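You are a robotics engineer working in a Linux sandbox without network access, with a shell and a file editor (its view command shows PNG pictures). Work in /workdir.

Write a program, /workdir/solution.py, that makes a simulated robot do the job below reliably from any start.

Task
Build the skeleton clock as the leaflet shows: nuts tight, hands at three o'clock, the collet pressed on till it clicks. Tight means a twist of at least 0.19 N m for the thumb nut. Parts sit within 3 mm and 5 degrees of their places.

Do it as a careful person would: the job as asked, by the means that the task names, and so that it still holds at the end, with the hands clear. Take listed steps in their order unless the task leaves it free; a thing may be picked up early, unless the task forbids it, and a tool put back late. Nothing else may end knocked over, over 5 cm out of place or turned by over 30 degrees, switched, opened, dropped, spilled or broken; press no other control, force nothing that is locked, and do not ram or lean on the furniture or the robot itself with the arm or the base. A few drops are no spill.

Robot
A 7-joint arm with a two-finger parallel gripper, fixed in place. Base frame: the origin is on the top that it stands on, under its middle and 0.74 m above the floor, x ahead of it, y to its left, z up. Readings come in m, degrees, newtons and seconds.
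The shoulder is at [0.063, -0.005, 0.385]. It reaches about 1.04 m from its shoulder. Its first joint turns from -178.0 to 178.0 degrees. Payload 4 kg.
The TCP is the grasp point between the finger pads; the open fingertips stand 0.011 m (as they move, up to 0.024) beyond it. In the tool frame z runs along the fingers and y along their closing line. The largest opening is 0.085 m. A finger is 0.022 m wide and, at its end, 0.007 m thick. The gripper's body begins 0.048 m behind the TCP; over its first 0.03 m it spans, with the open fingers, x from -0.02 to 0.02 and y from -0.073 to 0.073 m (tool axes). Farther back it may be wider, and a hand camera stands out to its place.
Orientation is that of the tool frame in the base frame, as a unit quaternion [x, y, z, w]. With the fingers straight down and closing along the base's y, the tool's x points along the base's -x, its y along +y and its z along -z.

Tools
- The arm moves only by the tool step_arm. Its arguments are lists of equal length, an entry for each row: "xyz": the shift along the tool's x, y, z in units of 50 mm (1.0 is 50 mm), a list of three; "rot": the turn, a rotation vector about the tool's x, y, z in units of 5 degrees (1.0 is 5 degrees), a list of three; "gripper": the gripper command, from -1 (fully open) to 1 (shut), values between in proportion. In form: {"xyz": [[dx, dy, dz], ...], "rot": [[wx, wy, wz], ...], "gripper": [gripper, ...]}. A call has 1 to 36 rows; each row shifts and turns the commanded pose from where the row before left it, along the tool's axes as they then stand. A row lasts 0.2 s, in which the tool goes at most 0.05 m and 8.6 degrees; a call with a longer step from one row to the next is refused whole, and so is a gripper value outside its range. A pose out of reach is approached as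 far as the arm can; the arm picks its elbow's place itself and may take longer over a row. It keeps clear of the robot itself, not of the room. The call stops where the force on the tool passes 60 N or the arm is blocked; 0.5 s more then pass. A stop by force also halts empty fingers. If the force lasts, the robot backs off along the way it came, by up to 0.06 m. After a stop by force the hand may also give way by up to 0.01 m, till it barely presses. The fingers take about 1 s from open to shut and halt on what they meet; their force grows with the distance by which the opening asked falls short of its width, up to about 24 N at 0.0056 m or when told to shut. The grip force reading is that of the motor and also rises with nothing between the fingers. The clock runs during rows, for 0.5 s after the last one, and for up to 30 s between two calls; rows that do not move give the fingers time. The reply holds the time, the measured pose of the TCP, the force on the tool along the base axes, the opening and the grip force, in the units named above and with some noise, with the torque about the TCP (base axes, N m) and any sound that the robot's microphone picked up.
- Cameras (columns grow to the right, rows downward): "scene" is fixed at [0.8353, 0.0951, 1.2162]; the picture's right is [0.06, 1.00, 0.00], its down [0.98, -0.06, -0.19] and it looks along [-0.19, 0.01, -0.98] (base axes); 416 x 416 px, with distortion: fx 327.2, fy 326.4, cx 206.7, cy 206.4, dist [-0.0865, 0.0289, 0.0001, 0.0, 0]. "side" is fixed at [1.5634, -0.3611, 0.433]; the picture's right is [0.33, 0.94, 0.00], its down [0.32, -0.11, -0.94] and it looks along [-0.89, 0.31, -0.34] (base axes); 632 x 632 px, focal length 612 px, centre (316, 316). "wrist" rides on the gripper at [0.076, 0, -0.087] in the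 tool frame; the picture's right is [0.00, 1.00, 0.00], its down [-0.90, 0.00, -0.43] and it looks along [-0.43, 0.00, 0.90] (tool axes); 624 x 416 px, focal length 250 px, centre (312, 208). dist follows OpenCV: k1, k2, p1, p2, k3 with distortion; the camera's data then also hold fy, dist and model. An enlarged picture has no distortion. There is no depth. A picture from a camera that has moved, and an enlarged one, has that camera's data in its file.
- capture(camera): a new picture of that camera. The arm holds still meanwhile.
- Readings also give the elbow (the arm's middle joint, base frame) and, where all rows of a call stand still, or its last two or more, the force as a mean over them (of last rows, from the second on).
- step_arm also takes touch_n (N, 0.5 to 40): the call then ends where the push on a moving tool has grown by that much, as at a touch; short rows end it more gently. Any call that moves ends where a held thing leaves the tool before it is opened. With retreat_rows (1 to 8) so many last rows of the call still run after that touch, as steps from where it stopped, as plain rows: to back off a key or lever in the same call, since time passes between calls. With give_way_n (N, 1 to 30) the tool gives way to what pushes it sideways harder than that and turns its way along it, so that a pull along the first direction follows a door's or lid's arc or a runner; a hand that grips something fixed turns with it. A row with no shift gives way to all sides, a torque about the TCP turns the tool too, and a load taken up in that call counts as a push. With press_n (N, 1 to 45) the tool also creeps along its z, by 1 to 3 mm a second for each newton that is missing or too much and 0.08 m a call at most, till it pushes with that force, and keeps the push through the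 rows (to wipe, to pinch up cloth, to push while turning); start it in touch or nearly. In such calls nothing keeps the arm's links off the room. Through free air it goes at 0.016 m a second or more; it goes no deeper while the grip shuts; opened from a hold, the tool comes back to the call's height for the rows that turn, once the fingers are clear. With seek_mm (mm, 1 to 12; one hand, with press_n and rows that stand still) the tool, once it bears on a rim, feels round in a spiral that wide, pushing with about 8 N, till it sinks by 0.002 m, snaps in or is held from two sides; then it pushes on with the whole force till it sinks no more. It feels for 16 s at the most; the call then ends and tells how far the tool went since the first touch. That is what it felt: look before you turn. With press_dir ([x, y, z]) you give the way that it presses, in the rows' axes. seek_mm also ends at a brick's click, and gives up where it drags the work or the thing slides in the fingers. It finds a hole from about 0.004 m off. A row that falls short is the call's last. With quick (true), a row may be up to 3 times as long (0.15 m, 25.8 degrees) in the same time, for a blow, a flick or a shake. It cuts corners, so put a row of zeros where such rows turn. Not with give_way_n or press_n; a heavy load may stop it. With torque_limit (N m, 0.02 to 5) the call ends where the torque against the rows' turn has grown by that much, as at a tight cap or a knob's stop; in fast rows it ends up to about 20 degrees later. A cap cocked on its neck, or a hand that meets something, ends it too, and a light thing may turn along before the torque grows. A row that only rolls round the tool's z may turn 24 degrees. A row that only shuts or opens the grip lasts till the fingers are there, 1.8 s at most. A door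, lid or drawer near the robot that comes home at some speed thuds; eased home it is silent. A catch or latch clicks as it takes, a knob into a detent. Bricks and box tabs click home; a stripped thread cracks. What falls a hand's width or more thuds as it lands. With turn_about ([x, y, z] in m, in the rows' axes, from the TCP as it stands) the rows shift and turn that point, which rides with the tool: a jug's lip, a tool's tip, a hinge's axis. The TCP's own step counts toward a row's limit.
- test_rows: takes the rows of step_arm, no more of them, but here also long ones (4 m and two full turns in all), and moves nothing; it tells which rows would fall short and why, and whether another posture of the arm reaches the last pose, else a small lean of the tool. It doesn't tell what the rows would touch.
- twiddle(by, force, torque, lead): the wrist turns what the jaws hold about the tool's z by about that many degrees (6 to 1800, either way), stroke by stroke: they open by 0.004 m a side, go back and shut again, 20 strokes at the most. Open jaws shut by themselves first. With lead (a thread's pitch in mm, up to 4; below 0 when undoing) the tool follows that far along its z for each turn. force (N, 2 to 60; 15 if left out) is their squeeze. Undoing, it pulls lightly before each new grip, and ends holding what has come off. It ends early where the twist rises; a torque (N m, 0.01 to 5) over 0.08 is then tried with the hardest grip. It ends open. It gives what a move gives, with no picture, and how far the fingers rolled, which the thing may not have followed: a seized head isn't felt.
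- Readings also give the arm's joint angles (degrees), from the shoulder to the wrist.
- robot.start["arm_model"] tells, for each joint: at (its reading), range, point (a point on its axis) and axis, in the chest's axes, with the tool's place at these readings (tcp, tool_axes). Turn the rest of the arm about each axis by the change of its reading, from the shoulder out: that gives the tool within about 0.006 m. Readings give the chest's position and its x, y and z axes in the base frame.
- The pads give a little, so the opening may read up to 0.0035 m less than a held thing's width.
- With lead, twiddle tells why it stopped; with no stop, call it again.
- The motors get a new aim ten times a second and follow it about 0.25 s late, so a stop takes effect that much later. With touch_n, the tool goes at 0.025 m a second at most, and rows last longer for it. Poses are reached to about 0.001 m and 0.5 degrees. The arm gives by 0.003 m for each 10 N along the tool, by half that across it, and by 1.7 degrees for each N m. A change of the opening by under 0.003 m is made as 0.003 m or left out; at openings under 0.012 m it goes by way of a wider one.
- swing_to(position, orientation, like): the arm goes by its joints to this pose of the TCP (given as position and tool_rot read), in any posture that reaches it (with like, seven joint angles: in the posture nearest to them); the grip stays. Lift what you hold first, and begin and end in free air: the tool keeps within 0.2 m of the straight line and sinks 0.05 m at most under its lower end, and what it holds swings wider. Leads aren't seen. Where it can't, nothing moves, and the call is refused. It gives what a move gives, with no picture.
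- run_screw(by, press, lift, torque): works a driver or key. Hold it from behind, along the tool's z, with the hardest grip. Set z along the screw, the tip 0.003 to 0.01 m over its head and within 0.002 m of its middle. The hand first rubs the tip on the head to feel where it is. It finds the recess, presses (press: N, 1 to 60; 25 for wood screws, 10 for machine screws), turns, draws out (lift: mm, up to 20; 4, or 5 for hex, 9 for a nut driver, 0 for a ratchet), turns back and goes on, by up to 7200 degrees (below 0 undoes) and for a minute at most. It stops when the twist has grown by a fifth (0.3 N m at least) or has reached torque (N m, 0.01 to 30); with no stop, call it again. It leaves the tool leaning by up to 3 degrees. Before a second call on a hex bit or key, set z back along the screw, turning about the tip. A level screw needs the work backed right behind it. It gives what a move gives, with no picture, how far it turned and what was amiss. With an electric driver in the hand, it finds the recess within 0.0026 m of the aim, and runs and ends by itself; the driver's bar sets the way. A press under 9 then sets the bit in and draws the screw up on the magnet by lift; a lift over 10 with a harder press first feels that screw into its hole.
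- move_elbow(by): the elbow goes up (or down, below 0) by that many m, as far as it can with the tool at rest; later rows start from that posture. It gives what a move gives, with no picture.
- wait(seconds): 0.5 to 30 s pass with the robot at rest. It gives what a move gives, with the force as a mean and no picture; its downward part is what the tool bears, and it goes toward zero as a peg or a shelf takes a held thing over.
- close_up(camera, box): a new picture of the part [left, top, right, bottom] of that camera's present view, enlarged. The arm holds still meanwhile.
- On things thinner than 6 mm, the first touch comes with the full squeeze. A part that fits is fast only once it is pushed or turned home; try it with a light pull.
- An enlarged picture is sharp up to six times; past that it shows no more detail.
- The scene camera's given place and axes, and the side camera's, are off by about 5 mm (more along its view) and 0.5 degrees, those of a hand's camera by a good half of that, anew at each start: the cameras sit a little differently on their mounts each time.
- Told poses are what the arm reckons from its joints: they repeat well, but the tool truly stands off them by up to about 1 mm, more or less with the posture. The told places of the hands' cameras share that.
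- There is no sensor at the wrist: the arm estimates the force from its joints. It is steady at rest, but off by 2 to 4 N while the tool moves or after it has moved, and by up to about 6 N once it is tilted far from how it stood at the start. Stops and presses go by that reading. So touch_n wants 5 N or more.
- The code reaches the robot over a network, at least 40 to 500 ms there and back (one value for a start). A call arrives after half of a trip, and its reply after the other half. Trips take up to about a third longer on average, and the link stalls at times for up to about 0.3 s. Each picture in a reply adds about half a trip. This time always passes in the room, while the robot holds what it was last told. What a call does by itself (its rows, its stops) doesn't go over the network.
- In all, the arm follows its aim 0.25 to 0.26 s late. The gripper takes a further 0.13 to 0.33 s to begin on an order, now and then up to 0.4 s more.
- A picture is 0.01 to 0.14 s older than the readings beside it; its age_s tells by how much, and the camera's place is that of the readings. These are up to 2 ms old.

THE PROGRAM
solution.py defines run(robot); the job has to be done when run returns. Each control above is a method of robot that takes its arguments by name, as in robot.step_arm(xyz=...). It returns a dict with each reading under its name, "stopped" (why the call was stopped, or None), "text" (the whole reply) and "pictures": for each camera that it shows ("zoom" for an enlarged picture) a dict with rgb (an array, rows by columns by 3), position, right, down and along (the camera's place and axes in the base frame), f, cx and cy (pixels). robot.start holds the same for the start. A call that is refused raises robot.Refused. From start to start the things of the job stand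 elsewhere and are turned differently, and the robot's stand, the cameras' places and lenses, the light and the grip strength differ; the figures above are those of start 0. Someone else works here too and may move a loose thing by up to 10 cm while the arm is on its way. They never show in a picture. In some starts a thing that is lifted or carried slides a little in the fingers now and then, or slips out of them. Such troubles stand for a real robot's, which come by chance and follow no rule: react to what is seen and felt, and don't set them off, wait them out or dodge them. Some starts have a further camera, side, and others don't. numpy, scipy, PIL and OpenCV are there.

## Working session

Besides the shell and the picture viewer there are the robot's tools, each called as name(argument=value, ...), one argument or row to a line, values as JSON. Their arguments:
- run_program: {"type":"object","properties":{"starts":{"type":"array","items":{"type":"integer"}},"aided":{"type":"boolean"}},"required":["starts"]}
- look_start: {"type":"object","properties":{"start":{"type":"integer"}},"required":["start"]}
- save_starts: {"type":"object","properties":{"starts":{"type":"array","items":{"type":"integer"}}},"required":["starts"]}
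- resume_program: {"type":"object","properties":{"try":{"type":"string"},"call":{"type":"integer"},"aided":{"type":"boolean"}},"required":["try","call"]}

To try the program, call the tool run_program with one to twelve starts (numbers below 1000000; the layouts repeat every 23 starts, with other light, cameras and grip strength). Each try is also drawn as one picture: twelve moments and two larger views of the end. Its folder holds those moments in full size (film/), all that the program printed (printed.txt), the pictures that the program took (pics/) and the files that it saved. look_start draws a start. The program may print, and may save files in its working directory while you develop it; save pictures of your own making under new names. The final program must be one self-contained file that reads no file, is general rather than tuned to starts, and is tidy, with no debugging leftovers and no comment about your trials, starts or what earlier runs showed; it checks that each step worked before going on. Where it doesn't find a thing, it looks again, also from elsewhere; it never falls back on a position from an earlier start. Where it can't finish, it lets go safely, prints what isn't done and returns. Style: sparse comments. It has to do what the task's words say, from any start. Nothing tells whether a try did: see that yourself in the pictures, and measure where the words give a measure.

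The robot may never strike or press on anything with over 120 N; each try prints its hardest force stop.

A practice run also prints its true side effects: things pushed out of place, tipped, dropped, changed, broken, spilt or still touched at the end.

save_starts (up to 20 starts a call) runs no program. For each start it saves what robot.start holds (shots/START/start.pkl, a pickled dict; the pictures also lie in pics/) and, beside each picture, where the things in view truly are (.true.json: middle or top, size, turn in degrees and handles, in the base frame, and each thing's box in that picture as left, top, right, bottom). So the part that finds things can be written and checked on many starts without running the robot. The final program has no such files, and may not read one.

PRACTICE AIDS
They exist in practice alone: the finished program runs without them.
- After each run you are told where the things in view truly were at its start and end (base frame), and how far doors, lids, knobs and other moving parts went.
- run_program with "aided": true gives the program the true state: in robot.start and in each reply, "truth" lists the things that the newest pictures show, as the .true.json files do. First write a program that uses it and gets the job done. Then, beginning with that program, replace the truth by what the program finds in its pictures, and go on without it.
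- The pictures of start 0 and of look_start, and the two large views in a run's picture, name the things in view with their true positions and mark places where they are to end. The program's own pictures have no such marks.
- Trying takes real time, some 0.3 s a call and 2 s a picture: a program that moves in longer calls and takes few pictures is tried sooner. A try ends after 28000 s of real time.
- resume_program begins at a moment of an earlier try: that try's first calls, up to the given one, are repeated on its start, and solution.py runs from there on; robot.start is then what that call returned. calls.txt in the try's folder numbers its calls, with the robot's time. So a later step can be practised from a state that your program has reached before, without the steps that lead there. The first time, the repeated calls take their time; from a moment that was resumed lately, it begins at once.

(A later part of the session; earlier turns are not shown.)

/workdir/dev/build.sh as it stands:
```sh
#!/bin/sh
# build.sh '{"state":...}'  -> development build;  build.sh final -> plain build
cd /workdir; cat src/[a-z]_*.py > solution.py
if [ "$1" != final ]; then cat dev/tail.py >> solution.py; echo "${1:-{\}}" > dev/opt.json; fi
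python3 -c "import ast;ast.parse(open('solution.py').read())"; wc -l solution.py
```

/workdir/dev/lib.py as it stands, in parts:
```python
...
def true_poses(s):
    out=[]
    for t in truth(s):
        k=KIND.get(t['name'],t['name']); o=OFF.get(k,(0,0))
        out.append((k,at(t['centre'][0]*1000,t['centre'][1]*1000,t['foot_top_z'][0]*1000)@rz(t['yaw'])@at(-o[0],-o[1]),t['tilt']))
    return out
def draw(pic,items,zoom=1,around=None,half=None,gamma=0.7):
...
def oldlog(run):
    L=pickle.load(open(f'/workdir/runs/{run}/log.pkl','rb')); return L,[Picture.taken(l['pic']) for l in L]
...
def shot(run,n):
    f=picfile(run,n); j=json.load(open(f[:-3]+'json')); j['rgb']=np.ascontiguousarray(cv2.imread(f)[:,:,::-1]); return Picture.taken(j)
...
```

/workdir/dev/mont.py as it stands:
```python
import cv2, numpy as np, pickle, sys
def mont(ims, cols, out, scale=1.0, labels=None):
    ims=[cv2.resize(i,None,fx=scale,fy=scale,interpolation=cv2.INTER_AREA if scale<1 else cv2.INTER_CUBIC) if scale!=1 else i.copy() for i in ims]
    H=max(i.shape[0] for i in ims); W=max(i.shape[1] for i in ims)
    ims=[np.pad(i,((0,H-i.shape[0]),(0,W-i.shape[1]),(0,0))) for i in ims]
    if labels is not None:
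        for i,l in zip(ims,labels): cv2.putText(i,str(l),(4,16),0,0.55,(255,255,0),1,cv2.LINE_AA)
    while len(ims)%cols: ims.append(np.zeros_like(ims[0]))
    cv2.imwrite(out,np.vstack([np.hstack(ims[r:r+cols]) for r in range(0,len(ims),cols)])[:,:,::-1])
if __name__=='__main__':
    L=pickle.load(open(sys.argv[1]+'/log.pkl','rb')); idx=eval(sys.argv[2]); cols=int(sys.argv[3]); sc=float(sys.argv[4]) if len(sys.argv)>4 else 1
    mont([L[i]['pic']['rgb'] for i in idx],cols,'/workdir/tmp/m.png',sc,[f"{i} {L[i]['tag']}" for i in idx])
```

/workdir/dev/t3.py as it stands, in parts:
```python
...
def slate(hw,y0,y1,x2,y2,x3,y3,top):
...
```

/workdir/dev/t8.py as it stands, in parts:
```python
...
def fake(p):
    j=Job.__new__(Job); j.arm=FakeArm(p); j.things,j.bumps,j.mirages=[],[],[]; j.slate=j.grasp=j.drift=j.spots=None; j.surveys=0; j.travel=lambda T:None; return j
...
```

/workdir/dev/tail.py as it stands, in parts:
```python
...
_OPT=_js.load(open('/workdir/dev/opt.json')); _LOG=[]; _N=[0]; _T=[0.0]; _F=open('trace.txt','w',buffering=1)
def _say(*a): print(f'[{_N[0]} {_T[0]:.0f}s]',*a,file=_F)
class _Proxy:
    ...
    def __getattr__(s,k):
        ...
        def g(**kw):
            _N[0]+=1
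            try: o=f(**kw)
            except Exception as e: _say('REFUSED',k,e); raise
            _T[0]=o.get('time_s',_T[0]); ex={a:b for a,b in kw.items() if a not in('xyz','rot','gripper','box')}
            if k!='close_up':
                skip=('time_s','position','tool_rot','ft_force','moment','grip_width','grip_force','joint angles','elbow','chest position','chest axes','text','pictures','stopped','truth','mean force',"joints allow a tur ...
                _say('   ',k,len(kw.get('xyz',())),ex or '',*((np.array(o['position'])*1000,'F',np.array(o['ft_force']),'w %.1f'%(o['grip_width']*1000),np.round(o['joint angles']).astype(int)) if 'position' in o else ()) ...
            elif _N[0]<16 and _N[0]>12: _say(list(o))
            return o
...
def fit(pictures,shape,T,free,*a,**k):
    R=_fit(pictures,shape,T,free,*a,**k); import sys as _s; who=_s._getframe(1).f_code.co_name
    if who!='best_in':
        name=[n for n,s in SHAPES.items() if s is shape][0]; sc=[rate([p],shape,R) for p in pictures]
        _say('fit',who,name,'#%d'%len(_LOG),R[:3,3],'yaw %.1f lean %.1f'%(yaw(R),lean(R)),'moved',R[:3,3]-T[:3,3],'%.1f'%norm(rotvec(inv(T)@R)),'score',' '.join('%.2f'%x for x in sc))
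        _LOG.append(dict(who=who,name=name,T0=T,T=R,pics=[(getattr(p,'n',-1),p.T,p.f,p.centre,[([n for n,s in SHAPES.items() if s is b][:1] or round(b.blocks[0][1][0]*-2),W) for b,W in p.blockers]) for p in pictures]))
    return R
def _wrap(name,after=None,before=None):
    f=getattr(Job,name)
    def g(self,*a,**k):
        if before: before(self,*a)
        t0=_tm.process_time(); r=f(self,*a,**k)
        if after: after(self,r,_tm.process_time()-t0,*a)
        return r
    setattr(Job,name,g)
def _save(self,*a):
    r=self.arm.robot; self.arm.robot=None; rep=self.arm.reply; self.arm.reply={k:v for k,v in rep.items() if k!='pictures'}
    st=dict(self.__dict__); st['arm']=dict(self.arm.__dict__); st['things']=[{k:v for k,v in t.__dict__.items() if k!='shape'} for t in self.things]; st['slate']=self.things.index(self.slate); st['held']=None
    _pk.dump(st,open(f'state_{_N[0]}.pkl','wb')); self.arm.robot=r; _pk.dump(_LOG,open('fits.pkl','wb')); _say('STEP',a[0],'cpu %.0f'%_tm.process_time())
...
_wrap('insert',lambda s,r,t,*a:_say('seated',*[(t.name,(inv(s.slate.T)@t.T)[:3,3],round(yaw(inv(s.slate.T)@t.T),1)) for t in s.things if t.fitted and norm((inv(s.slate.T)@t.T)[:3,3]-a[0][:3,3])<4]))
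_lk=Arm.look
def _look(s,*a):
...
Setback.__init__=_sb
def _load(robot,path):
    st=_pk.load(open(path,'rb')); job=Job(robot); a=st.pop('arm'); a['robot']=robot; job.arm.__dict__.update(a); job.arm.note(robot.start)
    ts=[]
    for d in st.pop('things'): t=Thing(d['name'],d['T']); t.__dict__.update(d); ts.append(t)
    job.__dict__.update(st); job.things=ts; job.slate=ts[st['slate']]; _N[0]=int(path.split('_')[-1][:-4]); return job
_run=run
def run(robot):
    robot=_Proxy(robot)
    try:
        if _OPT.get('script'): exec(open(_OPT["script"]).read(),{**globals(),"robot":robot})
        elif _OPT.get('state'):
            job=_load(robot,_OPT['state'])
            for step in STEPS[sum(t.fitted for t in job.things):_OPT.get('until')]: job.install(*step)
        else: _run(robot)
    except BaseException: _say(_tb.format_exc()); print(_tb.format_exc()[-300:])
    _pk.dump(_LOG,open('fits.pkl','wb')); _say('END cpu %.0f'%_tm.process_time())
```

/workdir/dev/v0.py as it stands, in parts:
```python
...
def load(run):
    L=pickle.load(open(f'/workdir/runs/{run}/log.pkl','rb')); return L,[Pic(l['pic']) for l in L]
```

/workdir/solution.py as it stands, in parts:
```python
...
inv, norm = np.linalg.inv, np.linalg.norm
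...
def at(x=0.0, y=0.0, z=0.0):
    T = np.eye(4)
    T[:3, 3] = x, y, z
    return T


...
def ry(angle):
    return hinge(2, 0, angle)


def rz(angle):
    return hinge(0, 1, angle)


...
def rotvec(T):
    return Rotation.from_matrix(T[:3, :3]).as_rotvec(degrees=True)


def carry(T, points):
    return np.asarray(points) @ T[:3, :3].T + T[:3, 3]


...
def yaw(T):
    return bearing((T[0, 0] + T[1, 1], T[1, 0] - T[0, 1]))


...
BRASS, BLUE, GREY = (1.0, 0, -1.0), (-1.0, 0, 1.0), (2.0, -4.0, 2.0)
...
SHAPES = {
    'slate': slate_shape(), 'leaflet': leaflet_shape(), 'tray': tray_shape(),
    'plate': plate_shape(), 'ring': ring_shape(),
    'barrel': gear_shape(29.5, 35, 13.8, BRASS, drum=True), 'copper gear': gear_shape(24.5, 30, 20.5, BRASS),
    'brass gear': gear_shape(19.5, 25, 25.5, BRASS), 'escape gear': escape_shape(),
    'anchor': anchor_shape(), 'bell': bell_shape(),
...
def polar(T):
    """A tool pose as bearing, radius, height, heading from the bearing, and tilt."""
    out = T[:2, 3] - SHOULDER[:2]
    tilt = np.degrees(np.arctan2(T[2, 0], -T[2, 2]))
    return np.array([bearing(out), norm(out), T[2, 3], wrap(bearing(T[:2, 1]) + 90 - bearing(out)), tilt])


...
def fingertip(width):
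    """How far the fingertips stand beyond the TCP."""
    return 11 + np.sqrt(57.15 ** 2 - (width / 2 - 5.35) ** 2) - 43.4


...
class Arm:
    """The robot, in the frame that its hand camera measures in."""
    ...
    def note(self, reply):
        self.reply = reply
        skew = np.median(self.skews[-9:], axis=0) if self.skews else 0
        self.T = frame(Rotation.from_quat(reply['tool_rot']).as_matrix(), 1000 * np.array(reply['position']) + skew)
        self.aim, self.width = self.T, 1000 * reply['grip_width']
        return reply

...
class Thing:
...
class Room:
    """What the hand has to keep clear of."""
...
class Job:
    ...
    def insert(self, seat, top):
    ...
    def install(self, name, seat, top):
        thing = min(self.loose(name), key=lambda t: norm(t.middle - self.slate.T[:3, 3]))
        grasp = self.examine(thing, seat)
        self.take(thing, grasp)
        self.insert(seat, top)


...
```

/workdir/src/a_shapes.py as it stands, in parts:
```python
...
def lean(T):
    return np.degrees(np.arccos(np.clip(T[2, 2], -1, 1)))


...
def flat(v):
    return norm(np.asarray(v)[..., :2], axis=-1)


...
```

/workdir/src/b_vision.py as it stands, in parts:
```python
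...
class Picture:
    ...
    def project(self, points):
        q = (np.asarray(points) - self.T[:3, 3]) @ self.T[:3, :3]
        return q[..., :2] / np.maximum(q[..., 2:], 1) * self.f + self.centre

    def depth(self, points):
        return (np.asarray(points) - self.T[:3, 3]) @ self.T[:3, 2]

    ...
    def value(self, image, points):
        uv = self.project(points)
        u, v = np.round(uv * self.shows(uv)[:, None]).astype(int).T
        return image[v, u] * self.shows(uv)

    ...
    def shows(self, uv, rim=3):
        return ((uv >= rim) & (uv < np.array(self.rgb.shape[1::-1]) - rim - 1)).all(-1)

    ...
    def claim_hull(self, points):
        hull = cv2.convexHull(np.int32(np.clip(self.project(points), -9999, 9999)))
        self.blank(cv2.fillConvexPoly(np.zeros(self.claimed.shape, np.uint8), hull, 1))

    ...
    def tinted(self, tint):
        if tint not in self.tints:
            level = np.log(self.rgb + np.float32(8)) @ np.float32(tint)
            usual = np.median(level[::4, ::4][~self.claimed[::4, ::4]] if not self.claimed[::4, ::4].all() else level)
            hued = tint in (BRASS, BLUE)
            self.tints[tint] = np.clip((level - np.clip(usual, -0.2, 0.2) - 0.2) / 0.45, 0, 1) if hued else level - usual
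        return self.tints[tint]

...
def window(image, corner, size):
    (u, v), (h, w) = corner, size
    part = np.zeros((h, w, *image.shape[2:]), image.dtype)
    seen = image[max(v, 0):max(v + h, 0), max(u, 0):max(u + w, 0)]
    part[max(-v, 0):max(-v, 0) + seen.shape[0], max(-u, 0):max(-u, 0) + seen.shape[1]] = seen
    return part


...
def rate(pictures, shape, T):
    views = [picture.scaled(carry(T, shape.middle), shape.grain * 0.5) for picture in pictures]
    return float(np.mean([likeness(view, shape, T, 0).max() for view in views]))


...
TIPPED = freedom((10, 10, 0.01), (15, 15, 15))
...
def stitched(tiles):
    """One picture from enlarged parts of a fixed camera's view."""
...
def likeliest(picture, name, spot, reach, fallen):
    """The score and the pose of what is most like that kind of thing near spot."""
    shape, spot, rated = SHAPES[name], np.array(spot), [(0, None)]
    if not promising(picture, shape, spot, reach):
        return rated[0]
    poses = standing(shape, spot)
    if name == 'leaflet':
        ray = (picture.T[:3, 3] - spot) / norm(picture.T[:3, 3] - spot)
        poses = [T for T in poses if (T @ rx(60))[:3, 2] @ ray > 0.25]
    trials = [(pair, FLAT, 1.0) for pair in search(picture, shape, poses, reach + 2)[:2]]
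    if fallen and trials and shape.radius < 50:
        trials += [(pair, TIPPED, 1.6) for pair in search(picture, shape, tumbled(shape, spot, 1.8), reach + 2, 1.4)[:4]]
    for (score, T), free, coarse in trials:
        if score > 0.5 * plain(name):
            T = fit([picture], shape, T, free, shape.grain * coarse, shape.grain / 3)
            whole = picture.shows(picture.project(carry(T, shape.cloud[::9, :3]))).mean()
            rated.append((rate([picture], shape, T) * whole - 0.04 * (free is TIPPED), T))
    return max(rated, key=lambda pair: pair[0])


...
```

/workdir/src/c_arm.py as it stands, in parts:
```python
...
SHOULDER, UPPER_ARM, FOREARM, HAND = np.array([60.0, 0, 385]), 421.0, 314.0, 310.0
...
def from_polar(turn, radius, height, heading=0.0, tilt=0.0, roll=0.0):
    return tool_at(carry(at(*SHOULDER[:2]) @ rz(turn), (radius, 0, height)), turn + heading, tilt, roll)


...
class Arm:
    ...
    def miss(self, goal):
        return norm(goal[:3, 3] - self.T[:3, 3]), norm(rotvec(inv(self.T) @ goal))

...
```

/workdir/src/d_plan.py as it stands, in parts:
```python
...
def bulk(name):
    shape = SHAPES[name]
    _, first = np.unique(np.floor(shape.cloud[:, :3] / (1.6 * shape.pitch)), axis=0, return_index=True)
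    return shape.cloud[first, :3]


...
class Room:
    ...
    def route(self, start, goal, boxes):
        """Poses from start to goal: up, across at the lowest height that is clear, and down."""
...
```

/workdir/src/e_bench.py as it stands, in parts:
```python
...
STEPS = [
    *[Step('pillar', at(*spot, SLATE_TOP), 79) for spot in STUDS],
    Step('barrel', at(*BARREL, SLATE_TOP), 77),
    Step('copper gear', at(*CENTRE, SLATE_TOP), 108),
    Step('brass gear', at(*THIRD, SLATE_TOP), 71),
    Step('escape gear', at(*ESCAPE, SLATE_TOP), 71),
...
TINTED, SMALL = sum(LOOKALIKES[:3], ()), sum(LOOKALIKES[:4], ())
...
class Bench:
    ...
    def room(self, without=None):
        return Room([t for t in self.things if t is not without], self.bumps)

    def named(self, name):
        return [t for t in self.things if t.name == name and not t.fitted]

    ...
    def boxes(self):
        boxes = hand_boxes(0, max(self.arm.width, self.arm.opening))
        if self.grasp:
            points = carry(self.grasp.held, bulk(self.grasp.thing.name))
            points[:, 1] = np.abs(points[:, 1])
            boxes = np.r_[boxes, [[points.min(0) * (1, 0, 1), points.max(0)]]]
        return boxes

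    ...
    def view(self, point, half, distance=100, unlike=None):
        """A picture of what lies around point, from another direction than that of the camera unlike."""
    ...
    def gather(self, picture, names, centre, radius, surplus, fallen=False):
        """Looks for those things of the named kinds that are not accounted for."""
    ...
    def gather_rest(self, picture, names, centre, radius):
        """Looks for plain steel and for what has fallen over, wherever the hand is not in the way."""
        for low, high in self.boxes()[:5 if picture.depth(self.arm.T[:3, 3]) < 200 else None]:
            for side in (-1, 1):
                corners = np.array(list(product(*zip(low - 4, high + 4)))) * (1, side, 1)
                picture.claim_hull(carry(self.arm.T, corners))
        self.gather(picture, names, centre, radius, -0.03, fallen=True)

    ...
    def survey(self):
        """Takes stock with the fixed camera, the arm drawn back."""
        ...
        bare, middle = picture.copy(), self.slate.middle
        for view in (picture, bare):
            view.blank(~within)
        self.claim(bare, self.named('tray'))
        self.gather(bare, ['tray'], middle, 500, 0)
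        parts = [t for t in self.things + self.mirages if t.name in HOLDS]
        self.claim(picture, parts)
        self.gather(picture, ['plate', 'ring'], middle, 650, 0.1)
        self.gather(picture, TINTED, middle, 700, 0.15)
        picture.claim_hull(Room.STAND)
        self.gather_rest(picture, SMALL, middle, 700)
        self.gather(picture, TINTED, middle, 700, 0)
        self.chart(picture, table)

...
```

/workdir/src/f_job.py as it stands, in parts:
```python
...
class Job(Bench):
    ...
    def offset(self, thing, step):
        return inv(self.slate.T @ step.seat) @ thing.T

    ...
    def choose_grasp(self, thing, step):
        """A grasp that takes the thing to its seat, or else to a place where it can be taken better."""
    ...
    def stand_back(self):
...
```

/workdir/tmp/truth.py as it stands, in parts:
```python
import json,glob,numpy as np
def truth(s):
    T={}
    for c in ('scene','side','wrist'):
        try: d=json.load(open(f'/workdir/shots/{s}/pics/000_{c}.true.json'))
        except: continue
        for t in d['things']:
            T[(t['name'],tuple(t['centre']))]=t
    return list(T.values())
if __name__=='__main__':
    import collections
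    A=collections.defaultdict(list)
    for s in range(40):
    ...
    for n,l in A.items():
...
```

```bash
cd /workdir; sed -i 's/ \* whole - 0.04 \* (free is TIPPED), T))/ * whole - (0.05 if shape.tint else 0.15) * (free is TIPPED), T))/' src/b_vision.py; cat > dev/t9.py <<'EOF'
__name__='x'; exec(open('/workdir/dev/t8.py').read())
ims=[]; _l=likeliest
def likeliest(picture,name,spot,reach,fallen):
    r=_l(picture,name,spot,reach,fallen)
    if fallen: print('    ',name,np.round(spot[:2]),'%.2f'%r[0],r[1] is not None and round(lean(r[1])))
    if fallen and name=='pillar' and r[1] is not None and len(ims)<8: ims.append(draw(picture,[(SHAPES[name],r[1])],300,np.array(spot),60)); ims[-1][cv2.resize(np.uint8(window(picture.claimed,np.round(picture.project(np.array(spot))).astype(int)-int(60*picture.f/picture.depth(np.array(spot))),(2*int(60*picture.f/picture.depth(np.array(spot))),)*2)),ims[-1].shape[1::-1])>0]//=2
    return r
for s in (13,17):
    p=stitched(oldlog(f'009_start{s}')[1][1:10]) if s!=17 else stitched([shot('011',n) for n in range(5,14)])
    j=fake(p); j.arm.T=from_polar({1:30,13:0,14:-30,17:40}[s],240,450); j.survey(); print([(k,T[:2,3].round()) for k,T,t in true_poses(s) if k in('pillar','escape gear','bell')])
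mont(ims,4,'/workdir/tmp/m.png',1,None)
EOF
python3 dev/t9.py | grep -v -e leaflet -e tray -e ring: -e barrel: | tr -s ' ' | tr '\n' ';' | cut -c1-3000
```

```text
 bell [ 641. -162.] 0.82 165; escape gear [ 641. -162.] 0.42 0; pillar [ 641. -162.] 0.00 False; bell [900. 264.] 0.53 158; escape gear [900. 264.] 0.55 0; pillar [900. 264.] 0.00 False; bell [231. -91.] 0.45 115; escape gear [231. -91.] 0.28 110; pillar [231. -91.] 0.57 74; bell [205. -62.] 0.43 116; escape gear [205. -62.] 0.29 117; pillar [205. -62.] 0.56 74; bell [878. 257.] 0.52 157; escape gear [878. 257.] 0.56 0; pillar [878. 257.] 0.00 False; bell [ 630. -141.] 0.82 166; escape gear [ 630. -141.] 0.40 0; pillar [ 630. -141.] 0.00 False; escape gear [ 641. -162.] 0.22 90; escape gear [ 630. -141.] 0.09 90; 13s fallen bell:0.82/165 escape gear:0.55; 0s ;[('pillar', array([221., -86.])), ('pillar', array([ 412., -278.])), ('pillar', array([281., -88.])), ('pillar', array([ 317., -123.])), ('escape gear', array([909., 253.])), ('bell', array([ 641., -175.]))]; bell [303. 422.] 0.43 121; escape gear [303. 422.] 0.39 0; pillar [303. 422.] 0.00 False; bell [787. -94.] 0.44 0; escape gear [787. -94.] 0.45 85; pillar [787. -94.] 0.68 0; bell [ 801. -135.] 0.69 156; escape gear [ 801. -135.] 0.37 95; pillar [ 801. -135.] 0.00 False; bell [ 547. -559.] 0.17 142; escape gear [ 547. -559.] 0.28 118; pillar [ 547. -559.] 0.00 False; bell [ 655. -363.] 0.44 117; escape gear [ 655. -363.] 0.40 56; pillar [ 655. -363.] 0.00 False; bell [ 809. -156.] 0.69 169; escape gear [ 809. -156.] 0.44 74; pillar [ 809. -156.] 0.00 False; escape gear [787. -94.] 0.45 85; pillar [787. -94.] 0.68 0; escape gear [ 801. -135.] 0.39 83; escape gear [ 809. -156.] 0.45 74; pillar [787. -94.] 0.00 False; 14s fallen bell:0.69/156 escape gear:0.45/85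; 0s ;[('pillar', array([ 489., -203.])), ('pillar', array([705., -97.])), ('pillar', array([ 537., -187.])), ('pillar', array([667., -88.])), ('escape gear', array([320., 421.])), ('bell', array([ 815., -146.]))];
```

View /workdir/tmp/m.png

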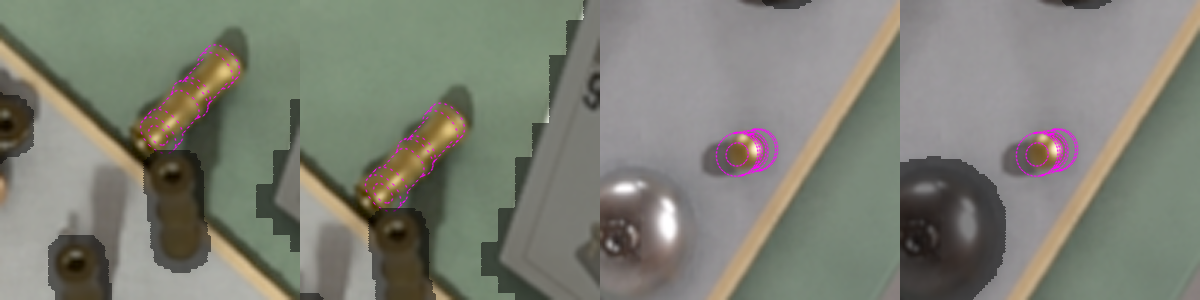

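```bash
cd /workdir; python3 - <<'EOF'
def sub(f,a,b,n=1):
    s=open(f).read(); assert a in s,(f,a); open(f,'w').write(s.replace(a,b,n))
sub('src/b_vision.py','''            whole = picture.shows(picture.project(carry(T, shape.cloud[::9, :3]))).mean()
            rated.append((rate([picture], shape, T) * whole - (0.05 if shape.tint else 0.15) * (free is TIPPED), T))
''','''            skin = carry(T, shape.cloud[::9, :3])
            score = rate([picture], shape, T) * picture.shows(picture.project(skin)).mean() - 0.05 * (free is TIPPED)
            if shape.tint is None:
                score -= 0.15 * (free is TIPPED) + 0.6 * picture.value(picture.tinted(BRASS), skin).mean()
            rated.append((score, T))
''')
sub('src/e_bench.py','''        self.gather(picture, TINTED, middle, 700, 0.15)
        picture.claim_hull(Room.STAND)
        self.gather_rest(picture, SMALL, middle, 700)
        self.gather(picture, TINTED, middle, 700, 0)
''','''        self.gather(picture, TINTED, middle, 700, 0.05)
        picture.claim_hull(Room.STAND)
        self.gather_rest(picture, SMALL, middle, 700)
''')
sub('src/e_bench.py',"self.gather(picture, names, centre, radius, -0.03, fallen=True)","self.gather(picture, names, centre, radius, -0.1, fallen=True)")
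s=open('dev/tail.py').read()
a=s.index("def _save("); b=s.index("_lk=Arm.look")
s=s[:a]+'''def _dump(self):
    r=self.arm.robot; self.arm.robot=None; rep=self.arm.reply; self.arm.reply={k:v for k,v in rep.items() if k!='pictures'}
    st=dict(self.__dict__); st['arm']=dict(self.arm.__dict__); d=lambda L:[{k:v for k,v in t.__dict__.items() if k!='shape'} for t in L]
    st['things']=d(self.things); st['mirages']=d(self.mirages); st['slate']=self.things.index(self.slate); st['grasp']=None
    _pk.dump(st,open(f'state_{_N[0]}.pkl','wb')); self.arm.robot=r; self.arm.reply=rep; _pk.dump(_LOG,open('fits.pkl','wb'))
def _save(self,step):
    if self.slate and not self.grasp: _dump(self)
    _say('STEP',step.name,'held' if self.grasp else '','cpu %.0f'%_tm.process_time())
_wrap('advance',before=_save)
_disc=discover
def discover(picture,names,cells,surplus,fallen=False):
    t=_tm.process_time(); r=_disc(picture,names,cells,surplus,fallen)
    if names: _say('discover %.0fs'%(_tm.process_time()-t),'fallen' if fallen else '',' '.join(f'{n}:{sc:.2f}'+('/%d'%lean(T) if lean(T)>5 else '')+('@%d,%d'%tuple(T[:2,3]) if fallen else '') for sc,n,T in r),'MISSING %s'%list((Counter(names)-Counter(n for _,n,_ in r)).elements()) if len(r)<len(names) else '')
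    return r
_wrap('calibrate',lambda s,r,t:_say('seating',s.arm.seating[:3,3],rotvec(s.arm.seating)*10,'drift',s.drift[:2,3]))
_wrap('identify',lambda s,r,t,th:_say('identified %.0fs'%t,th.name,th.T[:3,3],'lean %.0f'%lean(th.T),'%.2f'%rate(r,th.shape,th.T),len(r)))
_wrap('choose_grasp',lambda s,r,t,*a:_say('grasp %.1fs cost %.1f'%(t,r.cost),polar(r.tool),'->',polar(r.goal@inv(r.held)),'hold at',carry(r.held,r.hold.point)-(0,0,fingertip(r.hold.width)),'ASIDE' if r.aside else ''))
_g=Job.gauge
def _gauge(s,p):
    h=s.grasp.held; r=_g(s,p); g=s.grasp; d=carry(g.held,g.hold.point)-carry(h,g.hold.point); w=rotvec(g.held@inv(h))
    _say('gauged',g.thing.name,d,w,'%.2f'%rate([p],g.thing.shape,g.thing.T),'SLID' if norm(d)>1.5 or norm(w)>3 else '','' if r else 'UNSURE'); return r
Job.gauge=_gauge
_wrap('release',before=lambda s,*a:_say('release at',(inv(s.slate.T)@s.arm.T@s.grasp.held)[:3,3]))
_wrap('confirm',lambda s,r,t,th,st:_say('confirm',th.name,'OK' if r else 'NOT',s.offset(th,st)[:3,3],'yaw %.1f lean %.1f'%(yaw(s.offset(th,st)),lean(s.offset(th,st)))))
'''+s[b:]
s=s.replace("if who!='best_in':","if who!='likeliest':")
a=s.index("def _load("); b=s.index("_run=run")
s=s[:a]+'''def _load(robot,path):
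    st=_pk.load(open(path,'rb')); job=Job(robot); a=st.pop('arm'); a['robot']=robot; job.arm.__dict__.update(a); job.arm.note(robot.start)
    def mk(d): t=Thing(d['name'],d['T']); t.__dict__.update(d); return t
    job.__dict__.update(st); job.things=[mk(d) for d in st['things']]; job.mirages=[mk(d) for d in st['mirages']]; job.slate=job.things[st['slate']]; _N[0]=int(path.split('_')[-1][:-4]); return job
'''+s[b:]
s=s.replace("""            for step in STEPS[sum(t.fitted for t in job.things):_OPT.get('until')]: job.install(*step)
        else: _run(robot)
""","""            job.ATTEMPTS=_OPT.get('attempts',14); _say('LEFT',[s.name for s in dropwhile(job.carry_out,STEPS[sum(t.fitted for t in job.things):_OPT.get('until')])]); job.stand_back()
        else: Job.ATTEMPTS=_OPT.get('attempts',14); STEPS[:]=STEPS[:_OPT.get('until')]; _run(robot)
""")
s=s.replace("elif _N[0]<16 and _N[0]>12: _say(list(o))","if 'click' in o.get('text','') or 'thud' in o.get('text','') or 'crack' in o.get('text',''): _say('SOUND',[l for l in o['text'].split('\\n') if 'click' in l or 'thud' in l or 'crack' in l])")
open('dev/tail.py','w').write(s)
EOF
timeout -s INT 500 python3 -u dev/t8.py 2>&1 | grep -v -e leaflet -e tray -e ring: -e barrel: | cut -c1-300; dev/build.sh '{"attempts":5}'; python3 -c "
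import sys; sys.path.insert(0,'/workdir'); import os; os.chdir('/workdir/tmp'); import solution"; python3 -m pyflakes solution.py 2>&1 | head
```

```text
1
  15s fallen bell:0.73 escape gear:0.25
  missing Counter() spots 464
13
  15s fallen bell:0.76/165 escape gear:0.55 pillar:0.57/74
  missing Counter() spots 449
14
  12s fallen bell:0.71/165 escape gear:0.56
  missing Counter() spots 438
17
  13s fallen bell:0.62/156 escape gear:0.39
  missing Counter() spots 405
  OFF pillar 46 tilt 0
1860 solution.py
python3.13: No module named pyflakes
```

run_program(
  starts=[17,2,4],
)

```text
start 17: the program ran to its end; ended at 0 s after 0 calls; force stops 0; side effects: none; picture: runs/019_start17/film.png
truly, at the start (base frame, m): slate clock back middle [0.494, 0.042, 0.054], turned 136.0 degrees; clock pillar middle [0.489, -0.203, 0.033], turned -171.0 degrees; clock pillar middle [0.705, -0.097, 0.033], turned -138.0 degrees; clock pillar middle [0.537, -0.187, 0.033], turned -175.0 degrees; clock pillar middle [0.667, -0.088, 0.033], turned 142.0 degrees; spring barrel middle [0.265, 0.101, 0.033], turned 131.0 degrees; large copper gear middle [0.337, 0.164, 0.033], turned 131.0 degrees; small brass gear middle [0.411, 0.215, 0.033], turned 131.0 degrees; steel escape gear middle [0.32, 0.421, 0.033], turned -11.0 degrees; pallet anchor middle [0.307, 0.31, 0.033], turned 117.0 degrees; pierced clock plate middle [0.68, -0.237, 0.023], turned 135.0 degrees; clock bell middle [0.815, -0.146, 0.023], turned 135.0 degrees; chapter ring middle [0.172, 0.246, 0.015], turned -8.0 degrees; hour hand middle [0.372, 0.334, 0.014], turned 132.0 degrees; minute hand middle [0.271, 0.365, 0.014], turned 131.0 degrees; thumb nut middle [0.621, -0.117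, 0.015], turned 121.0 degrees
truly, at the end (base frame, m): slate clock back middle [0.494, 0.042, 0.054], turned 136.0 degrees; clock pillar middle [0.489, -0.203, 0.033], turned -171.0 degrees; clock pillar middle [0.705, -0.097, 0.033], turned -138.0 degrees; clock pillar middle [0.537, -0.187, 0.033], turned -175.0 degrees; clock pillar middle [0.667, -0.088, 0.033], turned 142.0 degrees; spring barrel middle [0.265, 0.101, 0.033], turned 131.0 degrees; large copper gear middle [0.337, 0.164, 0.033], turned 131.0 degrees; small brass gear middle [0.411, 0.215, 0.033], turned 131.0 degrees; steel escape gear middle [0.32, 0.421, 0.033], turned -11.0 degrees; pallet anchor middle [0.307, 0.31, 0.033], turned 117.0 degrees; pierced clock plate middle [0.68, -0.237, 0.023], turned 135.0 degrees; clock bell middle [0.815, -0.146, 0.023], turned 135.0 degrees; chapter ring middle [0.172, 0.246, 0.015], turned -8.0 degrees; hour hand middle [0.372, 0.334, 0.014], turned 132.0 degrees; minute hand middle [0.271, 0.365, 0.014], turned 131.0 degrees; thumb nut middle [0.621, -0.117, 0.015], turned 121.0 degrees
te(arm.aim, goal, self.boxes())
  File "solution.py", line 1054, in route
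    return [from_polar(*a)] * (a[1] > ends[0][1]) + across + [from_polar(*b)] * (b[1] > ends[1][1]) + [goal]
           ~~~~~~~~~~~~~~~~~^~~~~~~~~~~~~~~~~~~~~
TypeError: can't multiply sequence by non-int of type 'numpy.bool'

start 2: the program ran to its end; ended at 0 s after 0 calls; force stops 0; side effects: none; picture: runs/019_start2/film.png
truly, at the start (base frame, m): slate clock back middle [0.459, -0.101, 0.054], turned 44.0 degrees; clock pillar middle [0.15, -0.133, 0.024], turned 97.0 degrees; clock pillar middle [0.273, -0.207, 0.033], turned 107.0 degrees; clock pillar middle [0.163, -0.079, 0.024], turned -7.0 degrees; clock pillar middle [0.343, -0.185, 0.033], turned 48.0 degrees; spring barrel middle [0.557, 0.129, 0.033], turned 45.0 degrees; large copper gear middle [0.653, 0.01, 0.033], turned -138.0 degrees; small brass gear middle [0.808, 0.077, 0.033], turned 150.0 degrees; steel escape gear middle [0.534, -0.009, 0.024], turned -49.0 degrees; pallet anchor middle [0.743, 0.041, 0.033], turned 174.0 degrees; pierced clock plate middle [0.232, -0.308, 0.023], turned 48.0 degrees; clock bell middle [0.329, -0.439, 0.023], turned 48.0 degrees; chapter ring middle [0.685, 0.247, 0.015], turned 84.0 degrees; hour hand middle [0.772, -0.024, 0.014], turned 113.0 degrees; minute hand middle [0.821, 0.141, 0.014], turned 45.0 degrees; thumb nut middle [0.351, -0.244, 0.015], turned 132.0 degrees
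truly, at the end (base frame, m): slate clock back middle [0.459, -0.101, 0.054], turned 44.0 degrees; clock pillar middle [0.15, -0.133, 0.024], turned 97.0 degrees; clock pillar middle [0.273, -0.207, 0.033], turned 107.0 degrees; clock pillar middle [0.163, -0.079, 0.024], turned -7.0 degrees; clock pillar middle [0.343, -0.185, 0.033], turned 48.0 degrees; spring barrel middle [0.557, 0.129, 0.033], turned 45.0 degrees; large copper gear middle [0.653, 0.01, 0.033], turned -138.0 degrees; small brass gear middle [0.808, 0.077, 0.033], turned 150.0 degrees; steel escape gear middle [0.534, -0.009, 0.024], turned -49.0 degrees; pallet anchor middle [0.743, 0.041, 0.033], turned 174.0 degrees; pierced clock plate middle [0.232, -0.308, 0.023], turned 48.0 degrees; clock bell middle [0.329, -0.439, 0.023], turned 48.0 degrees; chapter ring middle [0.685, 0.247, 0.015], turned 84.0 degrees; hour hand middle [0.772, -0.024, 0.014], turned 113.0 degrees; minute hand middle [0.821, 0.141, 0.014], turned 45.0 degrees; thumb nut middle [0.351, -0.244, 0.015], turned 132.0 degrees
te(arm.aim, goal, self.boxes())
  File "solution.py", line 1054, in route
    return [from_polar(*a)] * (a[1] > ends[0][1]) + across + [from_polar(*b)] * (b[1] > ends[1][1]) + [goal]
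           ~~~~~~~~~~~~~~~~~^~~~~~~~~~~~~~~~~~~~~
TypeError: can't multiply sequence by non-int of type 'numpy.bool'

start 4: the program ran to its end; ended at 0 s after 0 calls; force stops 0; side effects: none; picture: runs/019_start4/film.png
truly, at the start (base frame, m): slate clock back middle [0.516, -0.058, 0.054], turned -141.0 degrees; clock pillar middle [0.247, -0.082, 0.033], turned 135.0 degrees; clock pillar middle [0.36, -0.22, 0.033], turned 90.0 degrees; clock pillar middle [0.265, -0.054, 0.033], turned 98.0 degrees; clock pillar middle [0.322, -0.104, 0.033], turned -109.0 degrees; spring barrel middle [0.573, 0.198, 0.033], turned 48.0 degrees; large copper gear middle [0.644, 0.135, 0.033], turned 48.0 degrees; small brass gear middle [0.7, 0.056, 0.033], turned 98.0 degrees; steel escape gear middle [0.696, -0.051, 0.024], turned 146.0 degrees; pallet anchor middle [0.787, 0.194, 0.033], turned -174.0 degrees; pierced clock plate middle [0.216, -0.234, 0.023], turned 45.0 degrees; clock bell middle [0.306, -0.37, 0.023], turned 45.0 degrees; chapter ring middle [0.69, 0.288, 0.015], turned 48.0 degrees; hour hand middle [0.874, 0.155, 0.014], turned -30.0 degrees; minute hand middle [0.836, 0.224, 0.014], turned 48.0 degrees; thumb nut middle [0.383, -0.252, 0.015], turned 139.0 degrees
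truly, at the end (base frame, m): slate clock back middle [0.516, -0.058, 0.054], turned -141.0 degrees; clock pillar middle [0.247, -0.082, 0.033], turned 135.0 degrees; clock pillar middle [0.36, -0.22, 0.033], turned 90.0 degrees; clock pillar middle [0.265, -0.054, 0.033], turned 98.0 degrees; clock pillar middle [0.322, -0.104, 0.033], turned -109.0 degrees; spring barrel middle [0.573, 0.198, 0.033], turned 48.0 degrees; large copper gear middle [0.644, 0.135, 0.033], turned 48.0 degrees; small brass gear middle [0.7, 0.056, 0.033], turned 98.0 degrees; steel escape gear middle [0.696, -0.051, 0.024], turned 146.0 degrees; pallet anchor middle [0.787, 0.194, 0.033], turned -174.0 degrees; pierced clock plate middle [0.216, -0.234, 0.023], turned 45.0 degrees; clock bell middle [0.306, -0.37, 0.023], turned 45.0 degrees; chapter ring middle [0.69, 0.288, 0.015], turned 48.0 degrees; hour hand middle [0.874, 0.155, 0.014], turned -30.0 degrees; minute hand middle [0.836, 0.224, 0.014], turned 48.0 degrees; thumb nut middle [0.383, -0.252, 0.015], turned 139.0 degrees
te(arm.aim, goal, self.boxes())
  File "solution.py", line 1054, in route
    return [from_polar(*a)] * (a[1] > ends[0][1]) + across + [from_polar(*b)] * (b[1] > ends[1][1]) + [goal]
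           ~~~~~~~~~~~~~~~~~^~~~~~~~~~~~~~~~~~~~~
TypeError: can't multiply sequence by non-int of type 'numpy.bool'
```

```bash
cd /workdir; python3 - <<'EOF'
def sub(f,a,b,n=1):
    s=open(f).read(); assert a in s,(f,a); open(f,'w').write(s.replace(a,b,n))
sub('src/d_plan.py',"        return [from_polar(*a)] * (a[1] > ends[0][1]) + across + [from_polar(*b)] * (b[1] > ends[1][1]) + [goal]",
"        way_out, way_in = ([from_polar(*foot)] if foot[1] > end[1] else [] for foot, end in zip((a, b), ends))\n        return way_out + across + way_in + [goal]")
EOF
cat > dev/t10.py <<'EOF'
# plans for every part of every layout, from the true poses
exec(open('/workdir/dev/lib.py').read())
from types import SimpleNamespace as NS
for s in map(int,sys.argv[1:]):
    j=Job.__new__(Job); j.bumps,j.mirages=[],[]; j.grasp=None; j.arm=NS(T=from_polar(0,400,300),width=60,opening=60); j.arm.aim=j.arm.T
    j.arm.miss=lambda T:Arm.miss(j.arm,T); j.things=[]
    for k,T,tilt in true_poses(s):
        if tilt>60: T=at(*carry(T,(0,0,0))[:2],T[2,3])@rz(yaw(T))@ry(tilt)@at(*-SHAPES[k].middle); T=at(z=-carry(T,bulk(k))[:,2].min())@T
        j.things.append(Thing(k,T,1.0))
    j.slate=j.named('slate')[0]; j.things.append(Thing('leaflet',j.slate.T@at(-35,267)))
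    j.spots=np.array([(*from_polar(a,r,0)[:3,3],60) for a in range(-100,101,10) for r in (350,450,550)])
    j.travel=lambda T:j.room().route(j.arm.T,T,j.boxes()); j.look=lambda *a:None
    out=[]
    for st in STEPS:
        if not j.named(st.name): continue
        th=min(j.named(st.name),key=lambda t:flat(t.middle-carry(j.slate.T,st.seat[:3,3]))); t=time.time()
        try:
            j.view(th.middle,0); g=j.choose_grasp(th,st); p=polar(g.tool); q=polar(g.goal@inv(g.held))
            if g.aside or abs(p[4])>12 or abs(p[5])>0 or g.cost>14: out.append('%s r%.0f h%.0f t%.0f/%.0f>h%.0f t%.0f c%.0f%s %.0fs'%(st.name[:6],p[1],p[3],p[4],p[5],q[3],q[4],g.cost,' ASIDE'*g.aside,time.time()-t)) if g.aside or g.cost>9 else 0
        except Setback as e: out.append('!! %s r%.0f %s'%(st.name,flat(th.middle-SHOULDER),e))
        th.T,th.fitted,th.doubt=j.slate.T@st.seat,True,0.3
    print(s,'; '.join(out),flush=True)
EOF
(timeout 550 python3 dev/t10.py 0 1 2 3 4 5 6 7 8 9 10 > tmp/o1.txt 2>&1 &  timeout 550 python3 dev/t10.py 11 12 13 14 15 16 17 18 19 20 21 22 > tmp/o2.txt 2>&1; wait); cat tmp/o1.txt tmp/o2.txt | cut -c1-420
```

```text
0 anchor r368 h15 t0/-0>h-141 t0 c14 1s; plate r762 h-113 t0/9>h48 t-0 c19 0s; bell r957 h0 t55/-0>h0 t55 c19 ASIDE 0s; ring r263 h6 t-5/-0>h-132 t-5 c14 1s; minute r416 h60 t0/-0>h-71 t-0 c9 1s
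1 !! escape gear r704 no way to take the escape gear; anchor r720 h-15 t5/-0>h99 t5 c16 1s; plate r350 h7 t0/-0>h149 t-0 c11 0s; ring r721 h25 t0/-0>h-117 t0 c12 1s; hour h r826 h-0 t25/-0>h57 t25 c21 0s; minute r830 h17 t25/-0>h-138 t25 c30 0s
2 pillar r165 h29 t-25/-0>h-7 t-25 c10 0s; !! pillar r130 no way to take the pillar; anchor r683 h76 t0/-0>h-42 t-0 c11 1s; hour h r726 h60 t5/-0>h-84 t5 c14 0s; minute r789 h2 t15/-0>h26 t15 c14 0s
3 anchor r420 h-106 t0/-0>h64 t-0 c15 2s; plate r763 h67 t0/-9>h49 t-0 c15 0s; bell r850 h0 t25/-0>h6 t25 c10 0s; ring r272 h3 t-5/-0>h139 t-5 c13 1s
4 anchor r746 h16 t15/-0>h75 t15 c18 1s; ring r714 h23 t0/-0>h-135 t0 c14 1s; hour h r815 h-29 t25/-0>h144 t25 c33 0s; minute r820 h17 t20/-0>h-154 t20 c29 0s
5 pillar r131 h0 t-30/-0>h-47 t-30 c11 0s; anchor r701 h119 t0/-0>h-51 t0 c16 1s; hour h r796 h15 t15/-0>h-104 t15 c22 0s; minute r828 h32 t25/-0>h-146 t25 c32 0s
6 anchor r697 h91 t0/-0>h-56 t0 c13 1s; hour h r815 h14 t20/-0>h-150 t20 c30 0s; minute r801 h-13 t20/-0>h7 t20 c15 0s
7 !! pillar r186 no way to take the pillar; escape r907 h0 t40/-0>h0 t40 c17 ASIDE 0s; hour h r762 h-15 t10/-0>h20 t10 c11 0s; minute r818 h1 t20/-0>h26 t20 c15 0s
8 escape r893 h-0 t35/-0>h-0 t35 c18 0s; anchor r701 h-46 t0/-0>h-33 t-0 c10 0s; hour h r818 h14 t20/-0>h-148 t20 c30 0s; minute r827 h2 t25/-0>h22 t25 c17 0s
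9 pillar r185 h-43 t-40/-0>h0 t-40 c24 ASIDE 1s; hour h r794 h-15 t15/-0>h51 t15 c17 0s; minute r836 h1 t25/-0>h22 t25 c17 0s
10 anchor r734 h-45 t5/-0>h143 t5 c19 1s; ring r663 h37 t5/-0>h-118 t5 c12 1s; hour h r799 h0 t15/-0>h-92 t15 c20 0s; minute r792 h-13 t15/-0>h16 t15 c14 0s
11 pillar r180 h-101 t65/-0>h-10 t-25 c36 0s; escape r897 h0 t35/-0>h56 t35 c23 0s; anchor r701 h119 t0/-0>h-29 t0 c15 1s; plate r352 h9 t0/-0>h151 t-0 c11 0s; hour h r819 h-15 t20/-0>h29 t20 c18 0s; minute r828 h32 t25/-0>h-121 t25 c28 0s
12 !! pillar r134 no way to take the pillar; escape r809 h-0 t20/-0>h-5 t20 c13 1s; anchor r725 h-75 t5/-0>h56 t5 c18 1s; minute r801 h-13 t20/-0>h23 t20 c16 0s
13 !! pillar r183 no way to take the pillar; escape r878 h-0 t35/-0>h19 t35 c19 0s; anchor r733 h15 t5/-0>h-47 t5 c9 1s; !! hour hand r832 no way to take the hour hand; minute r827 h2 t25/-0>h20 t25 c17 0s
14 pillar r138 h29 t-30/-0>h30 t-30 c12 0s; anchor r736 h-45 t5/-0>h120 t5 c16 1s; ring r746 h-13 t5/-0>h-45 t5 c11 1s; hour h r889 h1 t35/-0>h-85 t35 c28 0s; minute r827 h2 t25/-0>h10 t25 c16 0s
15 anchor r808 h-30 t20/-0>h108 t20 c22 1s; ring r767 h22 t10/-0>h46 t10 c9 0s; hour h r899 h0 t40/-0>h0 t40 c17 ASIDE 0s; minute r905 h1 t40/-0>h2 t40 c17 ASIDE 0s
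16 !! pillar r131 no way to take the pillar; escape r878 h-0 t35/-0>h16 t35 c19 0s; anchor r701 h-46 t0/-0>h-33 t-0 c10 1s; hour h r767 h16 t10/-0>h-79 t10 c14 0s; minute r827 h2 t25/-0>h23 t25 c17 0s
17 ring r278 h111 t5/-0>h-55 t5 c14 1s
18 escape r914 h-0 t45/-0>h-0 t45 c18 ASIDE 0s; anchor r731 h119 t-5/-0>h-54 t-5 c18 1s; ring r700 h29 t5/-0>h-143 t5 c17 1s; hour h r840 h31 t30/-0>h-148 t30 c37 0s; minute r853 h32 t35/-0>h-148 t35 c38 0s
19 escape r911 h0 t40/-0>h0 t40 c17 ASIDE 0s; hour h r795 h-15 t15/-0>h18 t15 c16 0s; minute r827 h2 t25/-0>h23 t25 c17 0s
20 escape r787 h0 t15/-0>h5 t15 c10 0s; hour h r778 h-30 t15/-0>h46 t15 c18 0s; minute r818 h1 t20/-0>h18 t20 c15 0s
21 !! pillar r141 no way to take the pillar; anchor r761 h31 t10/-0>h-39 t10 c11 0s; ring r717 h-59 t0/-0>h67 t0 c10 1s; hour h r827 h31 t25/-0>h-27 t25 c21 0s; minute r818 h1 t20/-0>h32 t20 c16 0s
22 anchor r733 h-1 t5/-0>h6 t5 c11 0s; hour h r849 h15 t30/-0>h-134 t30 c33 0s; minute r867 h2 t30/-0>h17 t30 c19 0s
```

```bash
cd /workdir; dev/build.sh '{"attempts":4}'
```

```text
1861 solution.py
```

run_program(
  starts=[17],
)

```text
start 17: the program ran to its end; ended at 197 s after 105 calls; force stops 0; side effects: skel pillar2 is still touched; picture: runs/020_start17/film.png
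truly, at the start (base frame, m): slate clock back middle [0.494, 0.042, 0.054], turned 136.0 degrees; clock pillar middle [0.489, -0.203, 0.033], turned -171.0 degrees; clock pillar middle [0.705, -0.097, 0.033], turned -138.0 degrees; clock pillar middle [0.537, -0.187, 0.033], turned -175.0 degrees; clock pillar middle [0.667, -0.088, 0.033], turned 142.0 degrees; spring barrel middle [0.265, 0.101, 0.033], turned 131.0 degrees; large copper gear middle [0.337, 0.164, 0.033], turned 131.0 degrees; small brass gear middle [0.411, 0.215, 0.033], turned 131.0 degrees; steel escape gear middle [0.32, 0.421, 0.033], turned -11.0 degrees; pallet anchor middle [0.307, 0.31, 0.033], turned 117.0 degrees; pierced clock plate middle [0.68, -0.237, 0.023], turned 135.0 degrees; clock bell middle [0.815, -0.146, 0.023], turned 135.0 degrees; chapter ring middle [0.172, 0.246, 0.015], turned -8.0 degrees; hour hand middle [0.372, 0.334, 0.014], turned 132.0 degrees; minute hand middle [0.271, 0.365, 0.014], turned 131.0 degrees; thumb nut middle [0.621, -0.117, 0.015], turned 121.0 degrees
truly, at the end (base frame, m): slate clock back middle [0.494, 0.042, 0.054], turned 136.0 degrees; clock pillar middle [0.489, -0.203, 0.033], turned -171.0 degrees; clock pillar middle [0.705, -0.097, 0.033], turned -138.0 degrees; clock pillar middle [0.558, -0.144, 0.071], turned 176.0 degrees; clock pillar middle [0.667, -0.088, 0.033], turned 142.0 degrees; spring barrel middle [0.265, 0.101, 0.033], turned 131.0 degrees; large copper gear middle [0.337, 0.164, 0.033], turned 131.0 degrees; small brass gear middle [0.411, 0.215, 0.033], turned 131.0 degrees; steel escape gear middle [0.32, 0.421, 0.033], turned -11.0 degrees; pallet anchor middle [0.307, 0.31, 0.033], turned 117.0 degrees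; pierced clock plate middle [0.68, -0.237, 0.023], turned 135.0 degrees; clock bell middle [0.815, -0.146, 0.023], turned 135.0 degrees; chapter ring middle [0.172, 0.246, 0.015], turned -8.0 degrees; hour hand middle [0.372, 0.334, 0.014], turned 132.0 degrees; minute hand middle [0.271, 0.365, 0.014], turned 131.0 degrees; thumb nut middle [0.621, -0.117, 0.015], turned 121.0 degrees
.py", line 1024, in clear
    return self.crowding(T, boxes, least, least) < np.inf
           ~~~~~~~~~~~~~^^^^^^^^^^^^^^^^^^^^^^^^
  File "solution.py", line 1020, in crowding
    cost += max(0, easy - gap) ** 2 / easy
            ~~~~~~~~~~~~~~~~~~~~~~~~^~~~~~
ZeroDivisionError: division by zero
```

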